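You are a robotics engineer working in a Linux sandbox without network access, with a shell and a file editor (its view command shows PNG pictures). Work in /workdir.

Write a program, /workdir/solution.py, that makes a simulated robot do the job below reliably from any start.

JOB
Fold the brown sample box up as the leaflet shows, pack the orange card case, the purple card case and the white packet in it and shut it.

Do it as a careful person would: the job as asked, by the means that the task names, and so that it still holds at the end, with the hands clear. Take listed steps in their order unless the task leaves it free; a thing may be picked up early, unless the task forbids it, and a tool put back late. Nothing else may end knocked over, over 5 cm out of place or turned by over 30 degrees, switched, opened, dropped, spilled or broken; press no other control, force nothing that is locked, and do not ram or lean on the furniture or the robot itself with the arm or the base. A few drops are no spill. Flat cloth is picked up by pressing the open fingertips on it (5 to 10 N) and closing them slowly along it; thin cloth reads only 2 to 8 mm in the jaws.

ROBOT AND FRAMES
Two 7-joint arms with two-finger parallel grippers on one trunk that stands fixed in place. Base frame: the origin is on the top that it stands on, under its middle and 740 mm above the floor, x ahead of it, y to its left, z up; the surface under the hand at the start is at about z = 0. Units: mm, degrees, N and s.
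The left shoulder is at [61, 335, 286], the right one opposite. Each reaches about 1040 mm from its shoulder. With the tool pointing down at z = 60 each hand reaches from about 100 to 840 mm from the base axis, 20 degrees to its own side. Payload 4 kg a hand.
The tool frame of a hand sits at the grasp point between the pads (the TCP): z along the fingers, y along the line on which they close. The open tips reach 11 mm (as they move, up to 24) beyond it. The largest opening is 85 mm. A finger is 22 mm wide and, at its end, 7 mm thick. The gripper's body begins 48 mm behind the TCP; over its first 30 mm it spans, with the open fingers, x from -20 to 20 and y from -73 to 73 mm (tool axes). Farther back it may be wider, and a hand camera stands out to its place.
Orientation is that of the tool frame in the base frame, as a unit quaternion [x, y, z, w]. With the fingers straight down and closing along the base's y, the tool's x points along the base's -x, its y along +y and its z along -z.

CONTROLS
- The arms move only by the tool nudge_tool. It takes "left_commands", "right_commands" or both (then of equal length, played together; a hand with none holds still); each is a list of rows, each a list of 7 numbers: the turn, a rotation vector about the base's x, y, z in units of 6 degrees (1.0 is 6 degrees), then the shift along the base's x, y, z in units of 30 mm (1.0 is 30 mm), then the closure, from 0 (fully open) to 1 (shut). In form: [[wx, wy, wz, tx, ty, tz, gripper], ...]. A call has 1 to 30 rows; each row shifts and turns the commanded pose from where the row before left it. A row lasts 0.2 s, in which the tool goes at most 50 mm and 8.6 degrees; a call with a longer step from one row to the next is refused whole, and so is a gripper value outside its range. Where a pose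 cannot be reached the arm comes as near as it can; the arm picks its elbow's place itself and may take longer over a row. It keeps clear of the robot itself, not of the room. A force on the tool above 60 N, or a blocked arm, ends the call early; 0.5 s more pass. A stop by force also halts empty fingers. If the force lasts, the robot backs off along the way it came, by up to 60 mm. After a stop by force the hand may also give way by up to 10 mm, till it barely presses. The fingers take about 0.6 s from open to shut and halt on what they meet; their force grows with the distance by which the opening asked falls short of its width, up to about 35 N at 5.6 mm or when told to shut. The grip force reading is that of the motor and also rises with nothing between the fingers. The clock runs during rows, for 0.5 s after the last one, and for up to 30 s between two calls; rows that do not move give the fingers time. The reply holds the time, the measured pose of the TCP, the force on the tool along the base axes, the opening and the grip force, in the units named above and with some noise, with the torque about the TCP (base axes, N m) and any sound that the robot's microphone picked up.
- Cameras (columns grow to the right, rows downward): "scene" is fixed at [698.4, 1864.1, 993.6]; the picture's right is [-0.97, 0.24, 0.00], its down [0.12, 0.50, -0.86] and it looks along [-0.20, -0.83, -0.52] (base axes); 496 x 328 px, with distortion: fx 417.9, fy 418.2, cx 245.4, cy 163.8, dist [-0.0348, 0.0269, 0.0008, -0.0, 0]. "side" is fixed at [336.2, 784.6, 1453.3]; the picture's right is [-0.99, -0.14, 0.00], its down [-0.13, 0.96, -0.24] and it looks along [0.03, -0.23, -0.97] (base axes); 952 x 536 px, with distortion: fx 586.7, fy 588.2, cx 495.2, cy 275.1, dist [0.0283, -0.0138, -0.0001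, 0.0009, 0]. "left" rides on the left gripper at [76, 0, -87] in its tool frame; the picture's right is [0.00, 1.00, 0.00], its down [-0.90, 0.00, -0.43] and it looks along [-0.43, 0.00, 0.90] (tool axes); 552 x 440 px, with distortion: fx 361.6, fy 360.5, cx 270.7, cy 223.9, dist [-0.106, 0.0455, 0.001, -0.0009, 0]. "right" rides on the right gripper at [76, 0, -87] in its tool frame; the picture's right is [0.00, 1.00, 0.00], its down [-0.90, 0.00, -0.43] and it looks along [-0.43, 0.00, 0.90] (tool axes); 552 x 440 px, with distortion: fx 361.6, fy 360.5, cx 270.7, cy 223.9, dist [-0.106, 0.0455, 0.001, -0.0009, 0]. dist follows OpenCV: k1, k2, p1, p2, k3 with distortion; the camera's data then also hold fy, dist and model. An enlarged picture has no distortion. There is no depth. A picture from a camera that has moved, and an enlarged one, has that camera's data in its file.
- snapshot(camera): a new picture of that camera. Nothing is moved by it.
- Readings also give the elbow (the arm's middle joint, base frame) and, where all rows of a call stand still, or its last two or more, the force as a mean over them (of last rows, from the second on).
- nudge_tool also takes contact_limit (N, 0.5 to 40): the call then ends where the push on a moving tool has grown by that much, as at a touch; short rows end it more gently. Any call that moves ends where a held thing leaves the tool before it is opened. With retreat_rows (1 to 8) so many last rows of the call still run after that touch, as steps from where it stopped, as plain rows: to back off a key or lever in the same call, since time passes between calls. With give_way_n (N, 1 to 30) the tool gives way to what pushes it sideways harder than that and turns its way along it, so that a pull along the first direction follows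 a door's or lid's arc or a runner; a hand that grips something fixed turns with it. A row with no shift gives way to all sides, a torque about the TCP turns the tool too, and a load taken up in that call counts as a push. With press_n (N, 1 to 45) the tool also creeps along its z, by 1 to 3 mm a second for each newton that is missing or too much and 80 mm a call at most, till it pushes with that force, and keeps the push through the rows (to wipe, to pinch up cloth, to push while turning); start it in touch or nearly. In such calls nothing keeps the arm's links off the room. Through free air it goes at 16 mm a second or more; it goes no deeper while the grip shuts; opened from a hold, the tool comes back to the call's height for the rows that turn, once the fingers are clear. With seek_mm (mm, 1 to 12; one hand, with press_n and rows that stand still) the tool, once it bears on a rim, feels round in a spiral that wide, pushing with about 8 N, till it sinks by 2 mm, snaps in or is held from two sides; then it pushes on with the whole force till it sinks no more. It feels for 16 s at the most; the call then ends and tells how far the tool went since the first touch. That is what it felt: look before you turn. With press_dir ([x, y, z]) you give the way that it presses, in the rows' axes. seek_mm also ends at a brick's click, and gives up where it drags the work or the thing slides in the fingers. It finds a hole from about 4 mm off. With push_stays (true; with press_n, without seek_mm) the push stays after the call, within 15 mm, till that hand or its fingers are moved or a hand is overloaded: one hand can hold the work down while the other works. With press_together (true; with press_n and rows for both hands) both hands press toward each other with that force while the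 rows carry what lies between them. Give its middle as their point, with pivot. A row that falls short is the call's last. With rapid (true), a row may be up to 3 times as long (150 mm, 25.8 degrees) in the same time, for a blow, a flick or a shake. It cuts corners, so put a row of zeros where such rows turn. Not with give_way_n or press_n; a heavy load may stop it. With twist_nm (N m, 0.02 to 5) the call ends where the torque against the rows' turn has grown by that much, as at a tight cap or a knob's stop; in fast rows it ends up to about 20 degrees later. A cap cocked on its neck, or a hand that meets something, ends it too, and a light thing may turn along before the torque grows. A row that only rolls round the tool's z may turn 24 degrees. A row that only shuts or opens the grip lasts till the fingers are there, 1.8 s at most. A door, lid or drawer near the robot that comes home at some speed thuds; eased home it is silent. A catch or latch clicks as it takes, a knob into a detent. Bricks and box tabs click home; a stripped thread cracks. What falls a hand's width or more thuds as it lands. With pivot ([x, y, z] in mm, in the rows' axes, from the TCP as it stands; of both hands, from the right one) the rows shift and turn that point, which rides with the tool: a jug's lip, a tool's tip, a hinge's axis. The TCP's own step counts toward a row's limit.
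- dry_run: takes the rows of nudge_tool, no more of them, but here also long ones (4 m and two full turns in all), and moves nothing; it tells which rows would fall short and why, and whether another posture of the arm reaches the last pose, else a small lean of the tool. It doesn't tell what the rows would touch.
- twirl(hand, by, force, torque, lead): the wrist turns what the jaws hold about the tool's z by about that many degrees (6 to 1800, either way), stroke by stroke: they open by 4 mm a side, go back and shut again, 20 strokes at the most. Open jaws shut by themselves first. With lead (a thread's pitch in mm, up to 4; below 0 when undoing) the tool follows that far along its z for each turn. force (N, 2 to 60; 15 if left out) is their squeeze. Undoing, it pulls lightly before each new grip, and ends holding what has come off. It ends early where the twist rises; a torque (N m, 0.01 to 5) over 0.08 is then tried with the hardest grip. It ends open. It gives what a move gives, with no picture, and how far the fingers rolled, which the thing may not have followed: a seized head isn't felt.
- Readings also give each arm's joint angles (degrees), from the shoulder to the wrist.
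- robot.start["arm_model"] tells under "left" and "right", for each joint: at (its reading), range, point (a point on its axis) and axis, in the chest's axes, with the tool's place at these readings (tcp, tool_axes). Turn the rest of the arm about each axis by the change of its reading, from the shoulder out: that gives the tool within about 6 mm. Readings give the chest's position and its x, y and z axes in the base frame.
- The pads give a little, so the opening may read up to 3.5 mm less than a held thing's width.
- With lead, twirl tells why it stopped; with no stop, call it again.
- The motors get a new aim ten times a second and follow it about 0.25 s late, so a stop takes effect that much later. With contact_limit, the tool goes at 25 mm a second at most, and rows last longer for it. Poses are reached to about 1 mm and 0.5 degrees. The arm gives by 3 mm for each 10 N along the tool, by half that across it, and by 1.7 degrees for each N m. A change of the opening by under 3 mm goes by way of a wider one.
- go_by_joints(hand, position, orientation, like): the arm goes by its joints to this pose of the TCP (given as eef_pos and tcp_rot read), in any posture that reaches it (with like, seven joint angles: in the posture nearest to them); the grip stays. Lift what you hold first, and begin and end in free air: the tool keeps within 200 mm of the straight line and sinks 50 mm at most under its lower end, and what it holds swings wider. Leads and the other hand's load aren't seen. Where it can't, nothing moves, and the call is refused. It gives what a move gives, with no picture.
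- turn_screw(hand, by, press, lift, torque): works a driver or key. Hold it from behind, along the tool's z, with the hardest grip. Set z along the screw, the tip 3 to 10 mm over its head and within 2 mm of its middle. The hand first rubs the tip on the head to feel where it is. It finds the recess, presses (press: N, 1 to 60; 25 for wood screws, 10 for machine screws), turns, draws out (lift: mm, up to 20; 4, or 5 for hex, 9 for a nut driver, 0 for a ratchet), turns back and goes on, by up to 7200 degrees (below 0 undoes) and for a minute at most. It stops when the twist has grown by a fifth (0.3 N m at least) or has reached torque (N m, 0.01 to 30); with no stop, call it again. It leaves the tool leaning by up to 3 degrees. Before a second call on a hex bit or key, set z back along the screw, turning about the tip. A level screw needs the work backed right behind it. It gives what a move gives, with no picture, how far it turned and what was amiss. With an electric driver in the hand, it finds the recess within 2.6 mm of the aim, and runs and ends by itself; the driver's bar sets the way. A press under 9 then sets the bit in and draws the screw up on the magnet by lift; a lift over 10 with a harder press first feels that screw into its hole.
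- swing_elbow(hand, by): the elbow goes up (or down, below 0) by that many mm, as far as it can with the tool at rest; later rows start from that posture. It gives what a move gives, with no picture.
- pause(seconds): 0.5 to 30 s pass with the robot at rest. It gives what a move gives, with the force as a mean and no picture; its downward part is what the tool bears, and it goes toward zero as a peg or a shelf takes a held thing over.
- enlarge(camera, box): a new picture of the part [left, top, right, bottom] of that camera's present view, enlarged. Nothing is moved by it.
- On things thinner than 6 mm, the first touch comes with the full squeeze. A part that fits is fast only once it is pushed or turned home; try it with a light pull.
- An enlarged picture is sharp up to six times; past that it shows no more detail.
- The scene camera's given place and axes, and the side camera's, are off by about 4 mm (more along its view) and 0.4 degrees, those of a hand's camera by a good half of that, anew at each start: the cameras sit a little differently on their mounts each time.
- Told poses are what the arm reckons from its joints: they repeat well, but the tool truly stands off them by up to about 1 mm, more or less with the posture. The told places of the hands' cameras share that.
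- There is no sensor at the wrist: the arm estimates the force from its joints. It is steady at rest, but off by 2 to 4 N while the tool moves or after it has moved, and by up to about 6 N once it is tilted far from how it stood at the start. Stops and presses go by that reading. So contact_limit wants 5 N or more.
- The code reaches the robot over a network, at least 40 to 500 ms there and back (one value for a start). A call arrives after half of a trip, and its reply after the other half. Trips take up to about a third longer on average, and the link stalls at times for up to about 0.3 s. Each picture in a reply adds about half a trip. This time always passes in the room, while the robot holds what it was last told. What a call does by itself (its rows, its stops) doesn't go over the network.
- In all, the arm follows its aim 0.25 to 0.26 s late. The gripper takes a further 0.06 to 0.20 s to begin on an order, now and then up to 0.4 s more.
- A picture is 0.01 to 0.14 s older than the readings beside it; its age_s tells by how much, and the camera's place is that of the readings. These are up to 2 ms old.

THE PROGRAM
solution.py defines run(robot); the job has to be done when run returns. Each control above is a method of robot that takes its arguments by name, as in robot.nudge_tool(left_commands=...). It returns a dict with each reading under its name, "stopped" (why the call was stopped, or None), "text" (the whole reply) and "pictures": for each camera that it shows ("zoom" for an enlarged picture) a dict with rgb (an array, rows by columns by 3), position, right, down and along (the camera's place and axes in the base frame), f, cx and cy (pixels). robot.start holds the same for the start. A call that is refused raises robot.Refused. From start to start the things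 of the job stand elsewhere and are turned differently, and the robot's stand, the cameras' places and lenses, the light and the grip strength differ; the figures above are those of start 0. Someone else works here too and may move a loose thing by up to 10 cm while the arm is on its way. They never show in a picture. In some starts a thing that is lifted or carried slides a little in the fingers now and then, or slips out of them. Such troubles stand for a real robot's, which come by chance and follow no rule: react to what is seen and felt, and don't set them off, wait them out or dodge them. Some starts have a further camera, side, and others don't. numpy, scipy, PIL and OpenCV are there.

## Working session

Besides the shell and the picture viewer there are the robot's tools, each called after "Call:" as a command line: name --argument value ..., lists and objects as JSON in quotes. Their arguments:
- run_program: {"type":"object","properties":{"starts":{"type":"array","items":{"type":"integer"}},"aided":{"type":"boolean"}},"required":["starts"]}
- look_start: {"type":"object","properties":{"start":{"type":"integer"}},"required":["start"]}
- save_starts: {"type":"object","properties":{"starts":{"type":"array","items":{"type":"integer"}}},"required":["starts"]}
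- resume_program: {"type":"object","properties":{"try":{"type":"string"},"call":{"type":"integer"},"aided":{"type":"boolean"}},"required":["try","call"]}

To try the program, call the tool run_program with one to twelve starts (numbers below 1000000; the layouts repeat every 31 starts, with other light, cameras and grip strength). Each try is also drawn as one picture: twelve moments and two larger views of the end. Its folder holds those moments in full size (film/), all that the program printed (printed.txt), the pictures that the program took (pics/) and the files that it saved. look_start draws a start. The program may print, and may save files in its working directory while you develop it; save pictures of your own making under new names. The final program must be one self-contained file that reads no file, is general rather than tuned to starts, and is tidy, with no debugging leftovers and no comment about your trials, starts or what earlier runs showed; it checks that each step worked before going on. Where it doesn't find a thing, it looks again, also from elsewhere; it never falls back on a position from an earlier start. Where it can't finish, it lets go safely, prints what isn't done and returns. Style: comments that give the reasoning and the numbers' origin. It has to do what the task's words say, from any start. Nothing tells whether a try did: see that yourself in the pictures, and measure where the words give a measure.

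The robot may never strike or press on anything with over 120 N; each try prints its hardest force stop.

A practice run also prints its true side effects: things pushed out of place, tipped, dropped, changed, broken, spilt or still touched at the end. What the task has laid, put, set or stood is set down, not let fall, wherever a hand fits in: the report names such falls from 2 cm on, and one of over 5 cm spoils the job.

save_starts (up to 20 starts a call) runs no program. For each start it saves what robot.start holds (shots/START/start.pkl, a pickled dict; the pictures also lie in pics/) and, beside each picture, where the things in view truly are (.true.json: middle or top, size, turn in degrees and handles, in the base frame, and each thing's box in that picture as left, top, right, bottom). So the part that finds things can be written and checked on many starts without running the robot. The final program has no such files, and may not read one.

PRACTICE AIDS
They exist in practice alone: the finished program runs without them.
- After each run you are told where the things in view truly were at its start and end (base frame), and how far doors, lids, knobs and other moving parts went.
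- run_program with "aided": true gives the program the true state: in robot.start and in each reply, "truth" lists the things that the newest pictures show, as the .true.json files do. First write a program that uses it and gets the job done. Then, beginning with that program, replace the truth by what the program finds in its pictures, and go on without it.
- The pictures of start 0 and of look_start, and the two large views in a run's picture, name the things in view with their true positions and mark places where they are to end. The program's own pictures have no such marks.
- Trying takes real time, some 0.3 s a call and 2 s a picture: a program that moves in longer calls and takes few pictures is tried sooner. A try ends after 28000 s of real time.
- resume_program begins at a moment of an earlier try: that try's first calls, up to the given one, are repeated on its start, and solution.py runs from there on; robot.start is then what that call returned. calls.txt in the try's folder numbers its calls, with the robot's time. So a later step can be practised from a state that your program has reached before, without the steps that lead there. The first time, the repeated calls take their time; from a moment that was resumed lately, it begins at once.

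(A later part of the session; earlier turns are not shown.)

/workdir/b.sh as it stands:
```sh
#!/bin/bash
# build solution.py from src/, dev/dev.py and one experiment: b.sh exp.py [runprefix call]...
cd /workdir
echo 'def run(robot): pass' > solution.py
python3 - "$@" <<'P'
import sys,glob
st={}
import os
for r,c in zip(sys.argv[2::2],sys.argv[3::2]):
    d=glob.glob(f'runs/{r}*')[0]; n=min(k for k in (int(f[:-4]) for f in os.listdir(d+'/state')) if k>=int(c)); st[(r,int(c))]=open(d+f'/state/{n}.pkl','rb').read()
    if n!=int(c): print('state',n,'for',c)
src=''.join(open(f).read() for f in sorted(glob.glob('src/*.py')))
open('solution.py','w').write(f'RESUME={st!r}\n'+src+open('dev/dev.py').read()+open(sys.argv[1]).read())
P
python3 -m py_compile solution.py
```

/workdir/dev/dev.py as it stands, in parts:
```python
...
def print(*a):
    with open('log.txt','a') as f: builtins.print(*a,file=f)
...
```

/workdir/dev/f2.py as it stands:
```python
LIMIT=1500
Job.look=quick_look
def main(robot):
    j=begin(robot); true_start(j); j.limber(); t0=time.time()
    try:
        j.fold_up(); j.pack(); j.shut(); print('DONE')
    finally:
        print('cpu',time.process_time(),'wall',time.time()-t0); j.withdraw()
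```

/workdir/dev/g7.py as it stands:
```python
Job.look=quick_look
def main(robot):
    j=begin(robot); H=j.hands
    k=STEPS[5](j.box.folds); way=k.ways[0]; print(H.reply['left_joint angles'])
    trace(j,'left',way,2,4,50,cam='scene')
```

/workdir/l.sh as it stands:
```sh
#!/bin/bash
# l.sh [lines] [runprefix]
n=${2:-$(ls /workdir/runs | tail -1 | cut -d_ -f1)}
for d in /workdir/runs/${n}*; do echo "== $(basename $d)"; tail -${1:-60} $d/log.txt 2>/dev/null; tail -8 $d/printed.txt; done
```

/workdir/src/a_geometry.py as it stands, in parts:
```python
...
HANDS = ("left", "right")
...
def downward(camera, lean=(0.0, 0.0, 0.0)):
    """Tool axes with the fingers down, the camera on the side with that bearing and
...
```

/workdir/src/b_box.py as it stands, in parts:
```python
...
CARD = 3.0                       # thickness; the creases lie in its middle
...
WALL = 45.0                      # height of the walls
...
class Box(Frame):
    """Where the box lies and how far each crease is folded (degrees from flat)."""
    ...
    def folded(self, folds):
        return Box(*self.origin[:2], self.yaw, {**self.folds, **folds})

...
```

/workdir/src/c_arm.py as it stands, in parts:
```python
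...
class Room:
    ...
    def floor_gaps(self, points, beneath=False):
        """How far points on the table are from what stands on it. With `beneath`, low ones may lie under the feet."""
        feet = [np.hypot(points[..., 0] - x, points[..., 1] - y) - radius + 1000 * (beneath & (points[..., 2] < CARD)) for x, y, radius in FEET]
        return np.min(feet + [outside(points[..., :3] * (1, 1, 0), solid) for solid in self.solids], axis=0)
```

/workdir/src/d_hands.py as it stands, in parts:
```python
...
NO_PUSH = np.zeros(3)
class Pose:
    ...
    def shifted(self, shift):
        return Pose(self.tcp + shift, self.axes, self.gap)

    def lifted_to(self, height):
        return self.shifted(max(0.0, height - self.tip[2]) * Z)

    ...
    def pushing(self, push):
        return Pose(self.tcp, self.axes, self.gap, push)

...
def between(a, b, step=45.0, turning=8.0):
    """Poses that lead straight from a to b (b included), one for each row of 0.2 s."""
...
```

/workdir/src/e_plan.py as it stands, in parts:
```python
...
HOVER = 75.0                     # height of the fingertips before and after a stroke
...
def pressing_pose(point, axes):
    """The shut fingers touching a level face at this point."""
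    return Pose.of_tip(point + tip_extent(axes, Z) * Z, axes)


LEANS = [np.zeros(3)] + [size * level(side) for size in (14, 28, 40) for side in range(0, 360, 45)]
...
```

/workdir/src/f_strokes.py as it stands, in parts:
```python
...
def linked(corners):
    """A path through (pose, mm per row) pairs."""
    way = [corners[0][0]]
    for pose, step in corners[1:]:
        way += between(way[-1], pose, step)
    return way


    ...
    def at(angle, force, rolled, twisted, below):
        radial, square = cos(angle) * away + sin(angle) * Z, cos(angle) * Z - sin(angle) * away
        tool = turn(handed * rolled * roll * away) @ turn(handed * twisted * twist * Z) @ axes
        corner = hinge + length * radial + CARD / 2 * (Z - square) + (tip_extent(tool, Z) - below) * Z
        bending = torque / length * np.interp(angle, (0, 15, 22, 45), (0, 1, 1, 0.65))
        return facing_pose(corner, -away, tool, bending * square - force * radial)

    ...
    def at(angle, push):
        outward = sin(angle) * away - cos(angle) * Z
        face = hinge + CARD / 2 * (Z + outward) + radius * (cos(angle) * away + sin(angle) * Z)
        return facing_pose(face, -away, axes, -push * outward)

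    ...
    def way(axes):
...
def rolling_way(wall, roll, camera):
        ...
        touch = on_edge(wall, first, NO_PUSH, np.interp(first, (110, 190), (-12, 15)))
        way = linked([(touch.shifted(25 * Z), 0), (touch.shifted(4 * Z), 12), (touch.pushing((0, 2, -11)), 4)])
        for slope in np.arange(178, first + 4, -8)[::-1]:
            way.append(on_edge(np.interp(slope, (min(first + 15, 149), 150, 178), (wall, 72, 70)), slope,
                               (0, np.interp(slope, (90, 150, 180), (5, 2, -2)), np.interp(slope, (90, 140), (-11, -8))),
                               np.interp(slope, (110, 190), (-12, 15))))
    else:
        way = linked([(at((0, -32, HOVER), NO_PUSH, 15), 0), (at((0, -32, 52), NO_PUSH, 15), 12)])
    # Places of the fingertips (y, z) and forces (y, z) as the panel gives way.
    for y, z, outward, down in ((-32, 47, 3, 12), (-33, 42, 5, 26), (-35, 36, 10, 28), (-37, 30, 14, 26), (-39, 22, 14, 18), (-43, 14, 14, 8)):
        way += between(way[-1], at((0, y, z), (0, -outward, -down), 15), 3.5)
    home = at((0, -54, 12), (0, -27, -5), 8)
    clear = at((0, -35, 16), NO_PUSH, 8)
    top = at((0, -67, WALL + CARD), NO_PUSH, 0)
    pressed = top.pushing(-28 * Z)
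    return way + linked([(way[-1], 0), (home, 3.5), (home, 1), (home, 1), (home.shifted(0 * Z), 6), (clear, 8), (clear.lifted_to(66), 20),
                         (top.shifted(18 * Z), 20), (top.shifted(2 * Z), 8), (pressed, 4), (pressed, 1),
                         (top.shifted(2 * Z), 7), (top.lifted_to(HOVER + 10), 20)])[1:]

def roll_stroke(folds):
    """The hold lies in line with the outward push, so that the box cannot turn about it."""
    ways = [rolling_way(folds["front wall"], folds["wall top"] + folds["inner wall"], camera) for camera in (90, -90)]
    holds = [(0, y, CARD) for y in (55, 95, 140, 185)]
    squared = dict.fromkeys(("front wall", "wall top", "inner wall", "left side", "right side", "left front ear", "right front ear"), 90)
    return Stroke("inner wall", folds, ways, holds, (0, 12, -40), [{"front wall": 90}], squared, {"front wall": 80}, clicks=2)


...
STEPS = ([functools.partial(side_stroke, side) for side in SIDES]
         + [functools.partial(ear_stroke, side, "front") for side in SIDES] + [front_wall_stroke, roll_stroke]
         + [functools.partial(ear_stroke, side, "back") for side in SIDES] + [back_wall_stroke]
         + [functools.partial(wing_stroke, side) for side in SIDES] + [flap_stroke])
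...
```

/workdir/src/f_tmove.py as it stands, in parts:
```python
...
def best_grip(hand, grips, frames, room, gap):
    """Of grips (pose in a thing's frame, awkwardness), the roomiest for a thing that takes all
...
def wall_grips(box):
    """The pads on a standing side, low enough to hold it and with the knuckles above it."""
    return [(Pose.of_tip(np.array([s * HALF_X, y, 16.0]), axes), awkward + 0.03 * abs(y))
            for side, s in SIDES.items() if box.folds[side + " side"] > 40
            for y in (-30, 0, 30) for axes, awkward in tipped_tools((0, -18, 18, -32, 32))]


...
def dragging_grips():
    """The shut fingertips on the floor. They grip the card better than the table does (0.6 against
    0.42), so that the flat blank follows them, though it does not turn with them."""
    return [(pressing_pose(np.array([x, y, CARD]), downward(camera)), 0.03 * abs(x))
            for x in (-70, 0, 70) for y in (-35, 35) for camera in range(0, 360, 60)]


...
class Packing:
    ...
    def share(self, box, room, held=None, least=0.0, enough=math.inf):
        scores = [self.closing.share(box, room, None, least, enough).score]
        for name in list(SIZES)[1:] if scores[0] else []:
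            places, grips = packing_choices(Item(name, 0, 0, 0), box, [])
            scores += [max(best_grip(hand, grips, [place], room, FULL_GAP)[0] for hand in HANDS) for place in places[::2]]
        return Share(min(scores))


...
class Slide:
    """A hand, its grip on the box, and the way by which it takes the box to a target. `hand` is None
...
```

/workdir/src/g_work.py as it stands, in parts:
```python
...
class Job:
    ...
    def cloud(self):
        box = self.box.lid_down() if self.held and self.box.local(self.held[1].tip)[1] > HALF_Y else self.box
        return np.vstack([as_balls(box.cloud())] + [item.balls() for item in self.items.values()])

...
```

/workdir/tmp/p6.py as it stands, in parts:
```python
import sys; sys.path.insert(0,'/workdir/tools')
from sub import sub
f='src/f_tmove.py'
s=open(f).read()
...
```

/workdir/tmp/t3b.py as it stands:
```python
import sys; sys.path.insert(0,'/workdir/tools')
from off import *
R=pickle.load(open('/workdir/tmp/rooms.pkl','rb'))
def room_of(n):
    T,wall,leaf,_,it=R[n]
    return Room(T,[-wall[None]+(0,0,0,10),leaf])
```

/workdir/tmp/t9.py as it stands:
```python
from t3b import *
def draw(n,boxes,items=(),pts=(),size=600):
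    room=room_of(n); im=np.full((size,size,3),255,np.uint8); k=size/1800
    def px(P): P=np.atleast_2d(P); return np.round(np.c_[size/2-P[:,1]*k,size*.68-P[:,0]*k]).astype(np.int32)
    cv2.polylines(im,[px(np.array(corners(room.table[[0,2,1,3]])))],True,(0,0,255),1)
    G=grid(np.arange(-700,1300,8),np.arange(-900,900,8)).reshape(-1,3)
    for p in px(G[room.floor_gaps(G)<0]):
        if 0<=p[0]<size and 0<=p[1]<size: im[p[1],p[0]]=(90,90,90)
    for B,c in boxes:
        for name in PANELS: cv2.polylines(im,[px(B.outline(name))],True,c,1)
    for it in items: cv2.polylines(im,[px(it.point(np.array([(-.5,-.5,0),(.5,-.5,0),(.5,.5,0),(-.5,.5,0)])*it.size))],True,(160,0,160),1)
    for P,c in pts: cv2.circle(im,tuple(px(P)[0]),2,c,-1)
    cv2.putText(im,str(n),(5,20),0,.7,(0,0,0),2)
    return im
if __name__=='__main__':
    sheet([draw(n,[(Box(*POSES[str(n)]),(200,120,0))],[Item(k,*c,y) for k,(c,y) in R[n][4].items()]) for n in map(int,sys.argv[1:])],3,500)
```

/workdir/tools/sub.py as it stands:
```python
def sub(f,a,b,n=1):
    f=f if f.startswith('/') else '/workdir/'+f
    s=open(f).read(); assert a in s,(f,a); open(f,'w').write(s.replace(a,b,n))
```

```bash
cd /workdir; ./l.sh 100 | cut -c1-170; cat tmp/t5a.txt
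```

```text
== 067_start26
resume ('065_start26', 80)
[9.0, 28.7, -24.0, 110.4, -0.8, 39.8, 77.9]
[81] ready t=258 box [363.3, -28.0] y162.5 FW=47 WT=26 LFE=82 LBE=-26 RFE=81 | l [-0.1, -117.5, 106.5] f[1, 1, 1] | r [0.9, 185.1, 4.1] f[0, -9, 35]
[82] 4 d[0.0, 0.0] 0.0  | l [1.7, -117.9, 82.8] f[2, 0, 1]
[83] 6 aim [-0.0, -117.9, 81.4] p[0, 2, -11] lead 6  d[0.0, 0.0] 0.0 FW=41 WT=34 IW=3 | l [1.2, -118.6, 79.5] f[1, -4, 6]
[84] 8 aim [0.0, -104.5, 84.2] p[0, 5, -11] lead 6  d[0.0, 0.0] 0.0 FW=43 WT=45 IW=7 | l [1.2, -103.5, 82.2] f[1, -3, 5]
[85] 10 aim [0.0, -86.8, 86.2] p[0, 4, -10] lead 6  d[0.0, 0.0] 0.0 FW=52 WT=49 IW=8 | l [1.2, -85.6, 84.8] f[0, -2, 6]
[86] 12 aim [-0.0, -69.6, 84.2] p[0, 3, -9] lead 5  d[0.0, 0.0] 0.0 FW=61 WT=55 IW=10 RFE=83 | l [1.1, -68.2, 82.9] f[0, -1, 6]
[87] 14 aim [0.0, -52.8, 79.2] p[0, 3, -8] lead 5  d[0.1, 0.1] 0.1 FW=70 WT=59 IW=10 LFE=85 LBE=0 RS=81 RFE=85 | l [1.0, -51.3, 78.4] f[0, 0, 6]
[88] 16 aim [-0.0, -39.4, 69.8] p[0, 1, -8] lead 5  d[0.1, 0.1] 0.1 FW=78 WT=66 IW=11 LFE=90 RFE=89 | l [1.1, -37.9, 69.2] f[0, 1, 7]
[89] 18 aim [0.0, -33.4, 56.1] p[0, -1, -8] lead 5  d[0.1, 0.0] 0.2 WT=82 IW=12 LS=86 LFE=93 RS=86 RFE=91 | l [1.0, -33.1, 55.2] f[1, 0, 6]
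[90] 20 aim [0.0, -32.4, 47.9] p[0, -2, -10] lead 7  d[0.1, 0.0] 0.2 FW=76 WT=94 LS=90 LFE=89 RS=90 RFE=89 | l [1.0, -33.7, 46.5] f[2, 1, 7]
[91] 22 aim [0.0, -32.2, 45.8] p[0, -3, -16] lead 10  d[0.1, 0.0] 0.2 WT=90 IW=19 | l [1.1, -33.6, 43.8] f[-1, 2, 11]
[92] 24 aim [0.0, -32.7, 43.2] p[0, -4, -22] lead 15  d[0.1, 0.0] 0.2 FW=78 WT=79 IW=38 | l [0.9, -34.0, 38.8] f[-2, 3, 13]
[93] 26 aim [0.0, -33.7, 40.0] p[0, -7, -27] lead 18  d[0.1, 0.0] 0.2 FW=80 WT=69 IW=56 | l [1.2, -34.6, 35.2] f[-3, 7, 15]
[94] 28 aim [0.0, -35.0, 36.0] p[0, -10, -28] lead 20  d[0.1, 0.0] 0.2 FW=86 WT=62 IW=88 | l [2.8, -39.4, 23.2] f[-3, 7, 4]
[95] 30 aim [-0.0, -36.3, 32.0] p[0, -13, -27] lead 21  d[0.1, 0.0] 0.2 FW=88 WT=76 IW=87 | l [3.7, -44.5, 18.1] f[-1, 5, 3]
[96] 32 aim [0.0, -37.5, 28.0] p[0, -14, -24] lead 21  d[0.1, 0.0] 0.2 WT=80 | l [3.8, -46.4, 16.9] f[0, 4, 5]
[97] 34 aim [0.0, -38.5, 24.0] p[0, -14, -20] lead 19  d[0.1, 0.0] 0.2  | l [3.6, -46.4, 15.8] f[1, 6, 7]
[98] 36 aim [0.0, -39.8, 20.4] p[0, -14, -16] lead 17  d[0.1, 0.0] 0.2  | l [3.3, -45.9, 14.8] f[1, 7, 8]
[99] 38 aim [-0.0, -41.4, 17.2] p[0, -14, -12] lead 15  d[0.1, 0.0] 0.2  | l [2.8, -45.6, 13.9] f[1, 10, 8]
[100] 40 aim [0.0, -43.0, 14.0] p[0, -14, -8] lead 14  d[0.1, 0.0] 0.2  | l [2.4, -45.5, 13.4] f[3, 11, 9]
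[101] 42 aim [-0.0, -46.2, 13.4] p[0, -18, -7] lead 16  d[0.1, 0.0] 0.2  | l [2.6, -45.7, 13.6] f[4, 18, 9]
[102] 44 aim [0.0, -49.3, 12.8] p[0, -21, -6] lead 19  d[-0.1, -0.0] 0.1 WT=79 IW=88 | l [2.7, -46.2, 14.4] f[4, 23, 8]
[103] 46 aim [-0.0, -52.4, 12.3] p[0, -25, -5] lead 21  d[-1.1, -2.0] -0.1 WT=75 IW=95 BW=-1 | l [1.3, -49.7, 14.7] f[3, 26, 10]
[104] 48 aim [0.0, -54.0, 12.0] p[0, -27, -5] lead 22  d[-1.0, -2.2] -0.2 WT=73 IW=99 | l [1.2, -50.8, 14.9] f[2, 29, 10]
[105] 50 aim [0.0, -54.0, 12.0] p[0, -18, -3] lead 15  d[-1.0, -2.2] -0.2 WT=72 IW=102 | l [1.2, -51.5, 14.7] f[1, 20, 8]
6 no room to begin with a side
16 side 0 (0s) [6000] |[362 -85] 43r P P 29 27 34 30 26 26 31 25 12 27 20 |[ 386 -121] 74l P 14 [29] [14] [15] (13s)
10 side 0 (0s) [6000] |[362 -85] 43l P 29 27 34 30 26 26 31 25 12 27 20 |[ 378 -126] 77l 23 [30] [30] [30] (12s)
11 side 0 (0s) [6000] |[ 386 -141] 42l P P 30 19 34 30 15 16 34 27 28 30 28 |[ 396 -164] 67l 16 [30] [26] [35] (13s)
15 side 1 (0s) [6000] |[374 355] -120r P P P 21 |[417 276] 44l 32 34 28 12 31 13 25 |[579 206] 76l 31 14 12 |[511 250] 110l 24 [35] [35] [30] (18s)
17 side 0 (0s) [6000] |[420 -25] -177l P 26 34 28 25 30 33 31 20 34 29 12 24 [35] [30] [27] (3s)
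19 side 1 (0s) [6000] 11 |[331 293] 23l P 32 17 29 18 |[308 432] -138l 13 31 20 22 33 15 |[341 374] 165l 16 [30] [30] [25] (10s)
22 side 0 (0s) [6000] |[362 -85] 43l P P P 29 27 34 30 26 26 31 25 12 27 20 |[ 355 -135] 73l 15 [30] [27] [30] (14s)
23 side 0 (0s) [6000] |[362 -85] 43l P 29 27 34 30 26 26 31 25 12 27 20 |[ 355 -135] 73l 15 [30] [30] [6] (15s)
24 side 0 (0s) [6000] 17 32 13 27 15 30 |[ 421 -100] 93l P 28 20 17 18 28 24 [30] [33] [17] (4s)
25 side 0 drag [20.  0.] r (5s) [6000] |[363 359] -3l P P P 26 19 20 12 |[417 276] 44l 12 31 13 25 |[351 406] 172l 23 13 29 |[341 374] 165l 16 [12] [12] [30] (19s)
27 no room to begin with a side
28 side 0 (0s) [6000] |[362 -85] 43l P P 29 27 34 30 26 26 31 25 12 27 20 |[ 378 -126] 77l 23 [30] [30] [30] (14s)
29 side 1 (0s) [6000] |[383 351] 14l P 12 31 33 12 |[381 273] 18l 15 13 18 17 |[351 406] 172l 23 13 29 |[341 374] 165l 16 [30] [30] [9] (12s)
```

```bash
cd /workdir && cat > tmp/p7.py <<'E'
f='/workdir/src/f_strokes.py'
s=open(f).read()
a=s.index('    for y, z, outward, down in ((-32'); b=s.index('def roll_stroke')
s=s[:a]+'''    for y, z, outward, down in ((-32, 47, 3, 10), (-33, 42, 4, 16), (-35, 36, 8, 19), (-38, 29, 10, 12), (-42, 21, 10, 2), (-46, 16, 14, -3)):
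        way += between(way[-1], at((0, y, z), (0, -outward, -down), 15), 3.5)
    # The tabs scrape over the floor, so the fingers bear upward till they are over their slots, and only then down.
    home = at((0, -55, 14), (0, -25, 6), 8)
    seated = at((0, -55, 11), (0, -24, -11), 8)
    clear = at((0, -35, 16), NO_PUSH, 8)
    top = at((0, -67, WALL + CARD), NO_PUSH, 0)
    pressed = top.pushing(-28 * Z)
    return way + linked([(way[-1], 0), (home, 3.5), (home, 1), (seated, 4), (seated, 1), (seated.pushing(-2 * Z), 6), (clear, 8),
                         (clear.lifted_to(66), 20), (top.shifted(18 * Z), 20), (top.shifted(2 * Z), 8), (pressed, 4), (pressed, 1),
                         (top.shifted(2 * Z), 7), (top.lifted_to(HOVER + 10), 20)])[1:]


'''+s[b:]
open(f,'w').write(s)
E
python3 tmp/p7.py; sed -i "s/trace(j,'left',way,2,4,50,cam='scene')/trace(j,'left',way,3,22,cam='scene')/" dev/g7.py; ./b.sh dev/g7.py 065_start26 80; cd tmp; cat > t11.py <<'E'
from t9 import *
for n in (6,27):
  room=room_of(n); B=Box(*POSES[str(n)]); K=[s(B.folds) for s in STEPS[:2]]
  for d in ((40,0),(40,-20),(60,0),(40,20),(0,40),(80,0)):
    P=B.at(*(B.origin[:2]+d),B.yaw)
    print(n,d,[(int(k.share(P,room).score),[int(best_grip(h,wall_grips(P.folded(k.leaves)),[P],room,40)[0]) for h in HANDS]) for k in K],[int(best_grip(h,dragging_grips(),[B,P],room,40)[0]) for h in HANDS],Slide(B,P,room).hand,int(room.floor_gaps(P.cloud(),True).min()))
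E
timeout 100 python3 t11.py
```

```text
6 (40, 0) [(15, [29, -57]), (0, [11, 28])] [-27, -11] None 37
6 (40, -20) [(13, [29, -40]), (0, [18, 28])] [-27, -1] None 23
6 (60, 0) [(14, [32, -68]), (0, [24, 29])] [-27, -16] None 30
6 (40, 20) [(11, [29, -73]), (0, [20, 29])] [-27, -30] None 50
6 (0, 40) [(8, [29, -69]), (0, [24, 15])] [-27, -40] None 90
6 (80, 0) [(12, [35, -80]), (0, [24, 29])] [-27, -22] None 23
27 (40, 0) [(9, [29, -162]), (0, [25, 29])] [-19, -34] None 86
27 (40, -20) [(14, [29, -145]), (0, [25, 29])] [-19, -24] None 70
27 (60, 0) [(8, [34, -173]), (0, [25, 28])] [-19, -40] None 74
27 (40, 20) [(5, [34, -179]), (0, [25, 26])] [-19, -54] None 102
27 (0, 40) [(3, [29, -177]), (0, [19, 25])] [-19, -63] None 142
27 (80, 0) [(7, [35, -184]), (0, [25, 28])] [-19, -47] None 62
```

Call:
resume_program --try "065_start26" --call 80 --aided true

```text
start 26: the program ran to its end; ended at 287 s after 20 calls; force stops 0; side effects: samples lid is still touched; picture: runs/068_start26/film.png
truly, at the start (base frame, mm): brown sample box middle [218.0, 77.0, 2.0], turned 172.0 degrees; orange card case middle [474.0, -4.0, 9.0], turned -36.0 degrees; brown sample box inside top [218.0, 75.0, 3.0], turned 172.0 degrees; purple card case middle [364.0, -264.0, 9.0], turned -152.0 degrees; white packet middle [483.0, -217.0, 10.0], turned -101.0 degrees; brown sample box left front ear middle [374.0, 152.0, 2.0], turned to -0.0 degrees (shut 90.0, open 0.0); brown sample box left side middle [361.0, 56.0, 2.0], turned to 0.0 degrees (shut 90.0, open 0.0); brown sample box left back ear middle [347.0, -36.0, 2.0], turned to 0.0 degrees (shut 90.0, open 0.0); brown sample box front wall middle [231.0, 170.0, 2.0], turned to -0.0 degrees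 (shut 90.0, open 0.0); brown sample box wall top middle [235.0, 196.0, 2.0], turned to -0.0 degrees (shut 90.0, open 0.0); brown sample box inner wall middle [239.0, 221.0, 2.0], turned to -0.0 degrees (shut 90.0, open 0.0); brown sample box left lid wing middle [324.0, -127.0, 2.0], turned to 0.0 degrees (shut 90.0, open 0.0); brown sample box back wall middle [204.0, -16.0, 2.0], turned to -0.0 degrees (shut 90.0, open 0.0); brown sample box lid flap middle [179.0, -188.0, 2.0], turned to 0.0 degrees (shut 90.0, open 0.0); brown sample box lid middle [191.0, -104.0, 2.0], turned to -0.0 degrees (shut 90.0, open 0.0); brown sample box right front ear middle [89.0, 194.0, 2.0], turned to -0.0 degrees (shut 90.0, open 0.0)
truly, at the end (base frame, mm): brown sample box middle [365.0, -27.0, 2.0], turned 162.0 degrees; orange card case middle [705.0, -236.0, 9.0], turned -66.0 degrees; brown sample box inside top [365.0, -28.0, 3.0], turned 162.0 degrees; purple card case middle [356.0, -480.0, 9.0], turned 169.0 degrees; white packet middle [564.0, -445.0, 10.0], turned -129.0 degrees; brown sample box lid middle [309.0, -201.0, 1.0], turned to 0.8 degrees (shut 90.0, open 0.0); brown sample box inner wall middle [392.0, 55.0, 51.0], turned to 58.4 degrees (shut 90.0, open 0.0); brown sample box wall top middle [397.0, 73.0, 36.0], turned to 47.3 degrees (shut 90.0, open 0.0); brown sample box lid flap middle [283.0, -282.0, 2.0], turned to 0.1 degrees (shut 90.0, open 0.0); brown sample box front wall middle [392.0, 57.0, 17.0], turned to 43.4 degrees (shut 90.0, open 0.0); brown sample box back wall middle [337.0, -116.0, 2.0], turned to -1.0 degrees (shut 90.0, open 0.0); brown sample box right front ear middle [297.0, 72.0, 26.0], turned to 81.7 degrees (shut 90.0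, open 0.0); brown sample box left front ear middle [479.0, 13.0, 27.0], turned to 82.3 degrees (shut 90.0, open 0.0); brown sample box left lid wing middle [436.0, -245.0, 2.0], turned to 0.2 degrees (shut 90.0, open 0.0); brown sample box right lid wing middle [181.0, -163.0, 2.0], turned to 0.2 degrees (shut 90.0, open 0.0); brown sample box right side middle [248.0, 11.0, 24.0], turned to 85.3 degrees (shut 90.0, open 0.0)
truly, parts that move: brown sample box left front ear turns from 90 (shut) to 0 (open) degrees: -0 at the start, -0 to 89.6 on the way, 82.3 at the end; brown sample box left side turns from 90 (shut) to 0 (open) degrees: 0 at the start, 0 to 90.3 on the way, 89.4 at the end; brown sample box left back ear turns from 90 (shut) to 0 (open) degrees: 0 at the start, -26.4 to 0 on the way, -26.4 at the end; brown sample box front wall turns from 90 (shut) to 0 (open) degrees: -0 at the start, -0 to 89.2 on the way, 43.4 at the end; brown sample box wall top turns from 90 (shut) to 0 (open) degrees: -0 at the start, -0 to 91.7 on the way, 47.3 at the end; brown sample box inner wall turns from 90 (shut) to 0 (open) degrees: -0 at the start, -0 to 101.9 on the way, 58.4 at the end; brown sample box left lid wing turns from 90 (shut) to 0 (open) degrees: 0 at the start, 0 to 0.2 on the way, 0.2 at the end; brown sample box back wall turns from 90 (shut) to 0 (open) degrees: -0 at the start, -1.8 to -0 on the way, -1 at the end
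```

```bash
cd /workdir; ./l.sh 100 | cut -c1-170
```

```text
== 068_start26
resume ('065_start26', 80)
[9.0, 28.7, -24.0, 110.4, -0.8, 39.8, 77.9]
[81] ready t=258 box [363.3, -28.0] y162.5 FW=47 WT=26 LFE=82 LBE=-26 RFE=81 | l [-0.1, -117.5, 106.5] f[1, 1, 1] | r [0.9, 185.1, 4.1] f[0, -9, 35]
[82] 22 d[0.1, 0.0] 0.2 FW=77 WT=92 IW=17 LS=90 LFE=90 LBE=0 RS=90 RFE=89 | l [1.2, -33.3, 44.7] f[1, 3, 10]
[83] 25 aim [0.0, -33.7, 40.0] p[0, -5, -17] lead 12  d[0.1, 0.0] 0.2 FW=78 WT=79 IW=39 | l [1.3, -34.0, 38.2] f[2, 8, 14]
[84] 28 aim [0.0, -35.7, 34.2] p[0, -8, -17] lead 14  d[0.1, 0.0] 0.2 FW=82 WT=60 IW=72 | l [1.3, -35.6, 31.4] f[-1, 10, 12]
[85] 31 aim [0.0, -38.0, 29.0] p[0, -10, -12] lead 12  d[0.1, 0.0] 0.2 FW=85 WT=56 IW=89 | l [1.4, -38.6, 25.1] f[-2, 11, 5]
[86] 34 aim [-0.0, -40.4, 24.2] p[0, -10, -6] lead 10  d[0.1, 0.0] 0.2 FW=88 WT=66 IW=91 | l [1.5, -42.9, 20.3] f[-1, 8, 1]
[87] 37 aim [0.0, -43.3, 19.3] p[0, -11, 0] lead 9  d[0.1, 0.0] 0.2 FW=89 WT=75 IW=93 | l [1.3, -47.0, 17.8] f[0, 7, 1]
[88] 40 aim [-0.0, -47.5, 15.6] p[0, -16, 4] lead 12  d[-0.1, -0.0] 0.1 WT=76 IW=94 | l [1.2, -48.3, 17.3] f[2, 14, 4]
[89] 43 aim [-0.0, -52.0, 14.6] p[0, -21, 5] lead 16  d[-0.5, -0.6] -0.1 IW=95 BW=-2 LID=1 | l [0.9, -49.2, 18.3] f[2, 24, 2]
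[90] 46 aim [0.0, -55.0, 14.0] p[0, -25, 6] lead 18  d[-1.5, -2.1] -0.3 WT=73 IW=99 | l [-0.4, -51.7, 18.9] f[1, 27, 3]
[91] 49 aim [0.0, -55.0, 11.8] p[0, -24, -7] lead 21  d[-1.5, -2.1] -0.3 WT=72 IW=101 | l [-0.5, -52.0, 17.8] f[1, 26, 18]
[92] 52 aim [0.0, -55.0, 11.0] p[0, -16, -8] lead 15  d[-1.5, -2.1] -0.3 IW=102 | l [-0.8, -51.7, 13.9] f[1, 20, 14]
[93] 55 aim [0.0, -48.3, 12.7] p[0, 0, -1] lead 1  d[-1.5, -2.1] -0.3 FW=88 IW=95 | l [0.6, -46.5, 12.8] f[1, 4, 1]
[94] 58 aim [0.0, -35.0, 32.7] p[0, 0, 0] lead 0  d[-1.5, -2.1] -0.3 FW=80 WT=59 IW=70 LS=89 RS=89 | l [0.4, -34.1, 33.1] f[0, 2, 1]
[95] 61 aim [0.0, -51.0, 65.9] p[0, 0, 0] lead 0  d[-1.5, -2.3] -0.2 FW=50 WT=47 IW=58 LS=0 LFE=82 RS=85 RFE=83 | l [-0.1, -50.2, 66.6] f[1, -1, 1]
[96] 64 aim [0.0, -67.0, 50.0] p[0, 0, 0] lead 0  d[-1.5, -2.3] -0.2 FW=44 WT=52 IW=67 LFE=84 RS=87 | l [-0.7, -65.5, 53.5] f[2, -1, 6]
[97] 67 aim [0.0, -67.0, 48.8] p[0, 0, -17] lead 10  d[-1.5, -2.3] -0.2 WT=53 IW=72 LFE=87 RS=91 RFE=87 | l [-0.3, -64.0, 48.9] f[0, 2, 18]
[98] 70 aim [0.0, -67.0, 48.0] p[0, 0, -28] lead 16  d[-1.5, -2.3] -0.2  | l [-0.3, -64.1, 48.7] f[0, 3, 30]
[99] 73 aim [0.0, -67.0, 50.0] p[0, 0, 0] lead 0  d[-1.5, -2.3] -0.2 FW=43 | l [0.2, -66.6, 49.9] f[1, -2, 1]
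[100] 76 aim [0.0, -67.0, 85.0] p[0, 0, 0] lead 0  d[-1.2, -2.1] -0.4 WT=47 IW=58 LFE=82 RS=85 RFE=82 | l [0.6, -66.8, 85.0] f[2, 0, 1]
```

```bash
cd /workdir && cat > tmp/p7.py <<'E'
f='/workdir/src/f_strokes.py'
s=open(f).read()
a=s.index('    # Places of the fingertips (y, z) and forces'); b=s.index('    clear = at((0, -35, 16)')
s=s[:a]+'''    # Places of the fingertips (y, z), forces (y, z) and lean as the panel gives way.
    for y, z, outward, down, lean in ((-32, 47, 3, 10, 15), (-33, 42, 4, 16, 15), (-35, 36, 8, 19, 15), (-38, 29, 10, 12, 15),
                                      (-42, 20, 9, 4, 15), (-42, 5, 8, 5, 5)):
        way += between(way[-1], at((0, y, z), (0, -outward, -down), lean), 3.5)
    # The tabs scrape hard over the floor. So the panel is pushed at its very edge, and borne
    # upward till the tabs are over their slots.
    home = at((0, -54, 4.5), (0, -24, 6), 5)
    seated = at((0, -54, 4.5), (0, -22, -6), 5)
'''+s[b:]
open(f,'w').write(s)
import sys; sys.path.insert(0,'/workdir/tools')
from sub import sub
sub('src/f_tmove.py','''    return [(pressing_pose(np.array([x, y, CARD]), downward(camera)), 0.03 * abs(x))
            for x in (-70, 0, 70) for y in (-35, 35) for camera in range(0, 360, 60)]''','''    return [(pressing_pose(np.array([x, y, CARD]), downward(camera, lean)), 0.3 * np.linalg.norm(lean) + 0.03 * abs(y))
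            for x in (-80, 0, 80) for y in (0, 180) for camera in range(0, 360, 90) for lean in LEANS[:1] + LEANS[9:17]]''')
E
python3 tmp/p7.py; sed -i "s/trace(j,'left',way,3,22,cam='scene')/trace(j,'left',way,3,34,cam='scene')/" dev/g7.py; ./b.sh dev/g7.py 065_start26 80; cd tmp;  OMP_NUM_THREADS=1 timeout 560 python3 t5.py 6 27 25
```

```text
6 side 0 drag [ 60. -20.] r (0s) [6000] |[363 359] -3l P P 26 19 20 12 |[305 275] -3l 31 |[302 435] -126r 12 30 17 12 33 |[323 366] 163l 29 13 [30] [30] [16] (18s)
27 side 0 drag [ 60. -40.] r (0s) [6000] |[363 359] -3l P P P 26 19 20 12 |[369 268] 29l 26 15 |[260 415] -133l 31 14 27 31 29 |[323 366] 163l 13 [30] [30] [30] (19s)
25 side 0 drag [40.  0.] r (0s) [6000] |[363 359] -3l P P P 26 19 20 12 |[417 276] 44l 12 31 13 25 |[351 406] 172l 23 13 29 |[341 374] 165l 16 [12] [12] [30] (16s)
```

Call:
resume_program --try "065_start26" --call 80 --aided true

```text
start 26: the program ran to its end; ended at 286 s after 18 calls; force stops 0; side effects: samples lid is still touched; picture: runs/069_start26/film.png
truly, at the start (base frame, mm): brown sample box middle [218.0, 77.0, 2.0], turned 172.0 degrees; orange card case middle [474.0, -4.0, 9.0], turned -36.0 degrees; brown sample box inside top [218.0, 75.0, 3.0], turned 172.0 degrees; purple card case middle [364.0, -264.0, 9.0], turned -152.0 degrees; white packet middle [483.0, -217.0, 10.0], turned -101.0 degrees; brown sample box left front ear middle [374.0, 152.0, 2.0], turned to -0.0 degrees (shut 90.0, open 0.0); brown sample box left side middle [361.0, 56.0, 2.0], turned to 0.0 degrees (shut 90.0, open 0.0); brown sample box left back ear middle [347.0, -36.0, 2.0], turned to 0.0 degrees (shut 90.0, open 0.0); brown sample box front wall middle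 [231.0, 170.0, 2.0], turned to -0.0 degrees (shut 90.0, open 0.0); brown sample box wall top middle [235.0, 196.0, 2.0], turned to -0.0 degrees (shut 90.0, open 0.0); brown sample box inner wall middle [239.0, 221.0, 2.0], turned to -0.0 degrees (shut 90.0, open 0.0); brown sample box left lid wing middle [324.0, -127.0, 2.0], turned to 0.0 degrees (shut 90.0, open 0.0); brown sample box back wall middle [204.0, -16.0, 2.0], turned to -0.0 degrees (shut 90.0, open 0.0); brown sample box lid flap middle [179.0, -188.0, 2.0], turned to 0.0 degrees (shut 90.0, open 0.0); brown sample box lid middle [191.0, -104.0, 2.0], turned to -0.0 degrees (shut 90.0, open 0.0); brown sample box right front ear middle [89.0, 194.0, 2.0], turned to -0.0 degrees (shut 90.0, open 0.0)
truly, at the end (base frame, mm): brown sample box middle [364.0, -28.0, 2.0], turned 162.0 degrees; orange card case middle [705.0, -236.0, 9.0], turned -66.0 degrees; brown sample box inside top [363.0, -29.0, 3.0], turned 162.0 degrees; purple card case middle [356.0, -480.0, 9.0], turned 169.0 degrees; white packet middle [564.0, -445.0, 10.0], turned -129.0 degrees; brown sample box lid middle [309.0, -202.0, 1.0], turned to 0.1 degrees (shut 90.0, open 0.0); brown sample box wall top middle [385.0, 38.0, 47.0], turned to 87.3 degrees (shut 90.0, open 0.0); brown sample box inner wall middle [383.0, 34.0, 25.0], turned to 91.8 degrees (shut 90.0, open 0.0); brown sample box front wall middle [386.0, 41.0, 24.0], turned to 89.3 degrees (shut 90.0, open 0.0); brown sample box lid flap middle [283.0, -283.0, 2.0], turned to 0.1 degrees (shut 90.0, open 0.0); brown sample box back wall middle [336.0, -117.0, 2.0], turned to -0.1 degrees (shut 90.0, open 0.0); brown sample box right front ear middle [296.0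, 66.0, 24.0], turned to 89.6 degrees (shut 90.0, open 0.0); brown sample box left front ear middle [473.0, 10.0, 24.0], turned to 89.6 degrees (shut 90.0, open 0.0); brown sample box left lid wing middle [436.0, -245.0, 2.0], turned to 0.3 degrees (shut 90.0, open 0.0); brown sample box right lid wing middle [180.0, -165.0, 2.0], turned to 0.2 degrees (shut 90.0, open 0.0); brown sample box left back ear middle [463.0, -154.0, 24.0], turned to -26.4 degrees (shut 90.0, open 0.0)
truly, parts that move: brown sample box left front ear turns from 90 (shut) to 0 (open) degrees: -0 at the start, -0 to 89.6 on the way, 89.6 at the end; brown sample box left side turns from 90 (shut) to 0 (open) degrees: 0 at the start, 0 to 90.2 on the way, 89.9 at the end; brown sample box left back ear turns from 90 (shut) to 0 (open) degrees: 0 at the start, -26.4 to 0 on the way, -26.4 at the end; brown sample box front wall turns from 90 (shut) to 0 (open) degrees: -0 at the start, -0 to 89.9 on the way, 89.3 at the end; brown sample box wall top turns from 90 (shut) to 0 (open) degrees: -0 at the start, -0 to 87.3 on the way, 87.3 at the end; brown sample box inner wall turns from 90 (shut) to 0 (open) degrees: -0 at the start, -0 to 108.8 on the way, 91.8 at the end; brown sample box left lid wing turns from 90 (shut) to 0 (open) degrees: 0 at the start, 0 to 0.3 on the way, 0.3 at the end; brown sample box back wall turns from 90 (shut) to 0 (open) degrees: -0 at the start, -1.9 to -0 on the way, -0.1 at the end
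```

```bash
cd /workdir; ./l.sh 100 | cut -c1-170
```

```text
== 069_start26
resume ('065_start26', 80)
[9.0, 28.7, -24.0, 110.4, -0.8, 39.8, 77.9]
[81] ready t=258 box [363.3, -28.0] y162.5 FW=47 WT=26 LFE=82 LBE=-26 RFE=81 | l [-0.1, -117.5, 106.5] f[1, 1, 1] | r [0.9, 185.1, 4.1] f[0, -9, 35]
[83] 34 d[0.1, 0.0] 0.2 FW=88 WT=67 IW=92 LS=90 LFE=90 LBE=0 RS=90 RFE=90 | l [1.4, -43.3, 19.2] f[-2, 8, 0]
[84] 37 aim [0.0, -42.0, 16.9] p[0, -9, -4] lead 8  d[0.1, 0.0] 0.2 FW=89 WT=78 IW=89 | l [1.2, -45.8, 15.1] f[1, 4, 1]
[85] 40 aim [-0.0, -42.0, 7.9] p[0, -8, -5] lead 8  d[0.1, 0.0] 0.2 WT=78 | l [0.7, -44.1, 7.0] f[1, 6, 5]
[86] 43 aim [0.0, -45.4, 4.9] p[0, -13, -2] lead 10  d[0.1, 0.0] 0.2 WT=76 IW=93 | l [0.4, -45.1, 4.2] f[0, 13, 3]
[87] 46 aim [-0.0, -50.6, 4.6] p[0, -19, 3] lead 14  d[-0.3, -0.5] 0.0 FW=90 WT=71 IW=109 BW=-1 LID=1 | l [-0.2, -53.5, 4.9] f[1, 15, 1]
[88] 49 aim [-0.0, -54.0, 4.5] p[0, -24, 6] lead 17  d[-0.3, -0.5] 0.0  | l [-0.2, -53.7, 5.6] f[0, 24, -1]
[89] 52 aim [-0.0, -54.0, 4.5] p[0, -22, -6] lead 18  d[-0.5, -0.8] -0.1  | l [-0.2, -53.9, 4.3] f[0, 22, 6]
[90] 55 aim [-0.0, -54.0, 4.5] p[0, 0, -2] lead 1  d[-0.5, -0.8] -0.1 BW=-0 LID=0 | l [-0.0, -53.7, 4.4] f[-1, 1, 4]
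[91] 58 aim [0.0, -39.8, 13.1] p[0, 0, 0] lead 0  d[-0.3, -0.7] 0.0 IW=106 | l [0.6, -40.5, 13.3] f[0, -1, 0]
[92] 61 aim [0.0, -35.0, 49.3] p[0, 0, 0] lead 0  d[-0.3, -0.7] 0.0  | l [0.2, -35.3, 49.6] f[-2, 1, 0]
[93] 64 aim [0.0, -67.0, 66.0] p[0, 0, 0] lead 0  d[-0.3, -0.5] -0.0 LS=0 | l [0.0, -67.0, 66.5] f[1, -1, 0]
[94] 67 aim [0.0, -67.0, 49.6] p[0, 0, -6] lead 3  d[-0.3, -0.5] -0.0 WT=77 IW=102 | l [-0.1, -67.6, 49.7] f[0, -2, 8]
   TEXT 95 heard: click, click
[95] 70 aim [0.0, -67.0, 48.4] p[0, 0, -22] lead 13  d[-0.3, -0.5] -0.0 WT=85 IW=94 | l [-0.1, -67.0, 48.5] f[0, -1, 24]
[96] 73 aim [0.0, -67.0, 48.7] p[0, 0, -19] lead 11  d[-0.3, -0.5] -0.0 WT=87 IW=92 | l [-0.2, -67.2, 48.4] f[-1, -1, 20]
[97] 76 aim [0.0, -67.0, 67.5] p[0, 0, 0] lead 0  d[-0.3, -0.5] -0.0  | l [0.5, -66.8, 67.7] f[-1, 2, 0]
[98] 79 aim [0.0, -67.0, 85.0] p[0, 0, 0] lead 0  d[-0.2, -0.4] 0.0 LBE=-26 RS=0 | l [0.7, -66.9, 85.5] f[-1, -1, -1]
```

```bash
cd /workdir
python3 - <<'E'
import sys; sys.path.insert(0,'/workdir/tools')
from sub import sub
sub('src/f_strokes.py','''    home = at((0, -54, 4.5), (0, -24, 6), 5)
    seated = at((0, -54, 4.5), (0, -22, -6), 5)
''','''    home = at((0, -54, 4.5), (0, -23, 5), 5)
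''')
sub('src/f_strokes.py','''(home, 1), (seated, 4), (seated, 1), (seated.pushing(-2 * Z), 6), (clear, 8),''','''(home, 1), (home, 1), (home.pushing(-2 * Z), 4), (clear, 8),''')
E
sed -i 's/LIMIT=1500/LIMIT=1800/' dev/f2.py; ./b.sh dev/f2.py; cat > l2.sh <<'E'
#!/bin/bash
# compact logs: l2.sh [runprefix] [lines]
n=${1:-$(ls /workdir/runs | tail -1 | cut -d_ -f1)}
for d in /workdir/runs/${n}*; do echo "== $(basename $d)"; grep -v -E "make way|== |^ +[~^]+$" $d/log.txt | sed -E 's/ box \[[^]]*\] y[-0-9.]+//; s/ z\[[^]]*\]//; s/ d\[-?0\.[0-9], -?0\.[0-9]\] -?0\.[0-9]//; s/ cpu [0-2]$//; s/ card case//; s/ +/ /g; s/worker //' | tail -${2:-200} | tr '\n' ';' | cut -c1-6000; echo; tail -8 $d/printed.txt; done
E
chmod +x l2.sh
```

```text
(no output)
```

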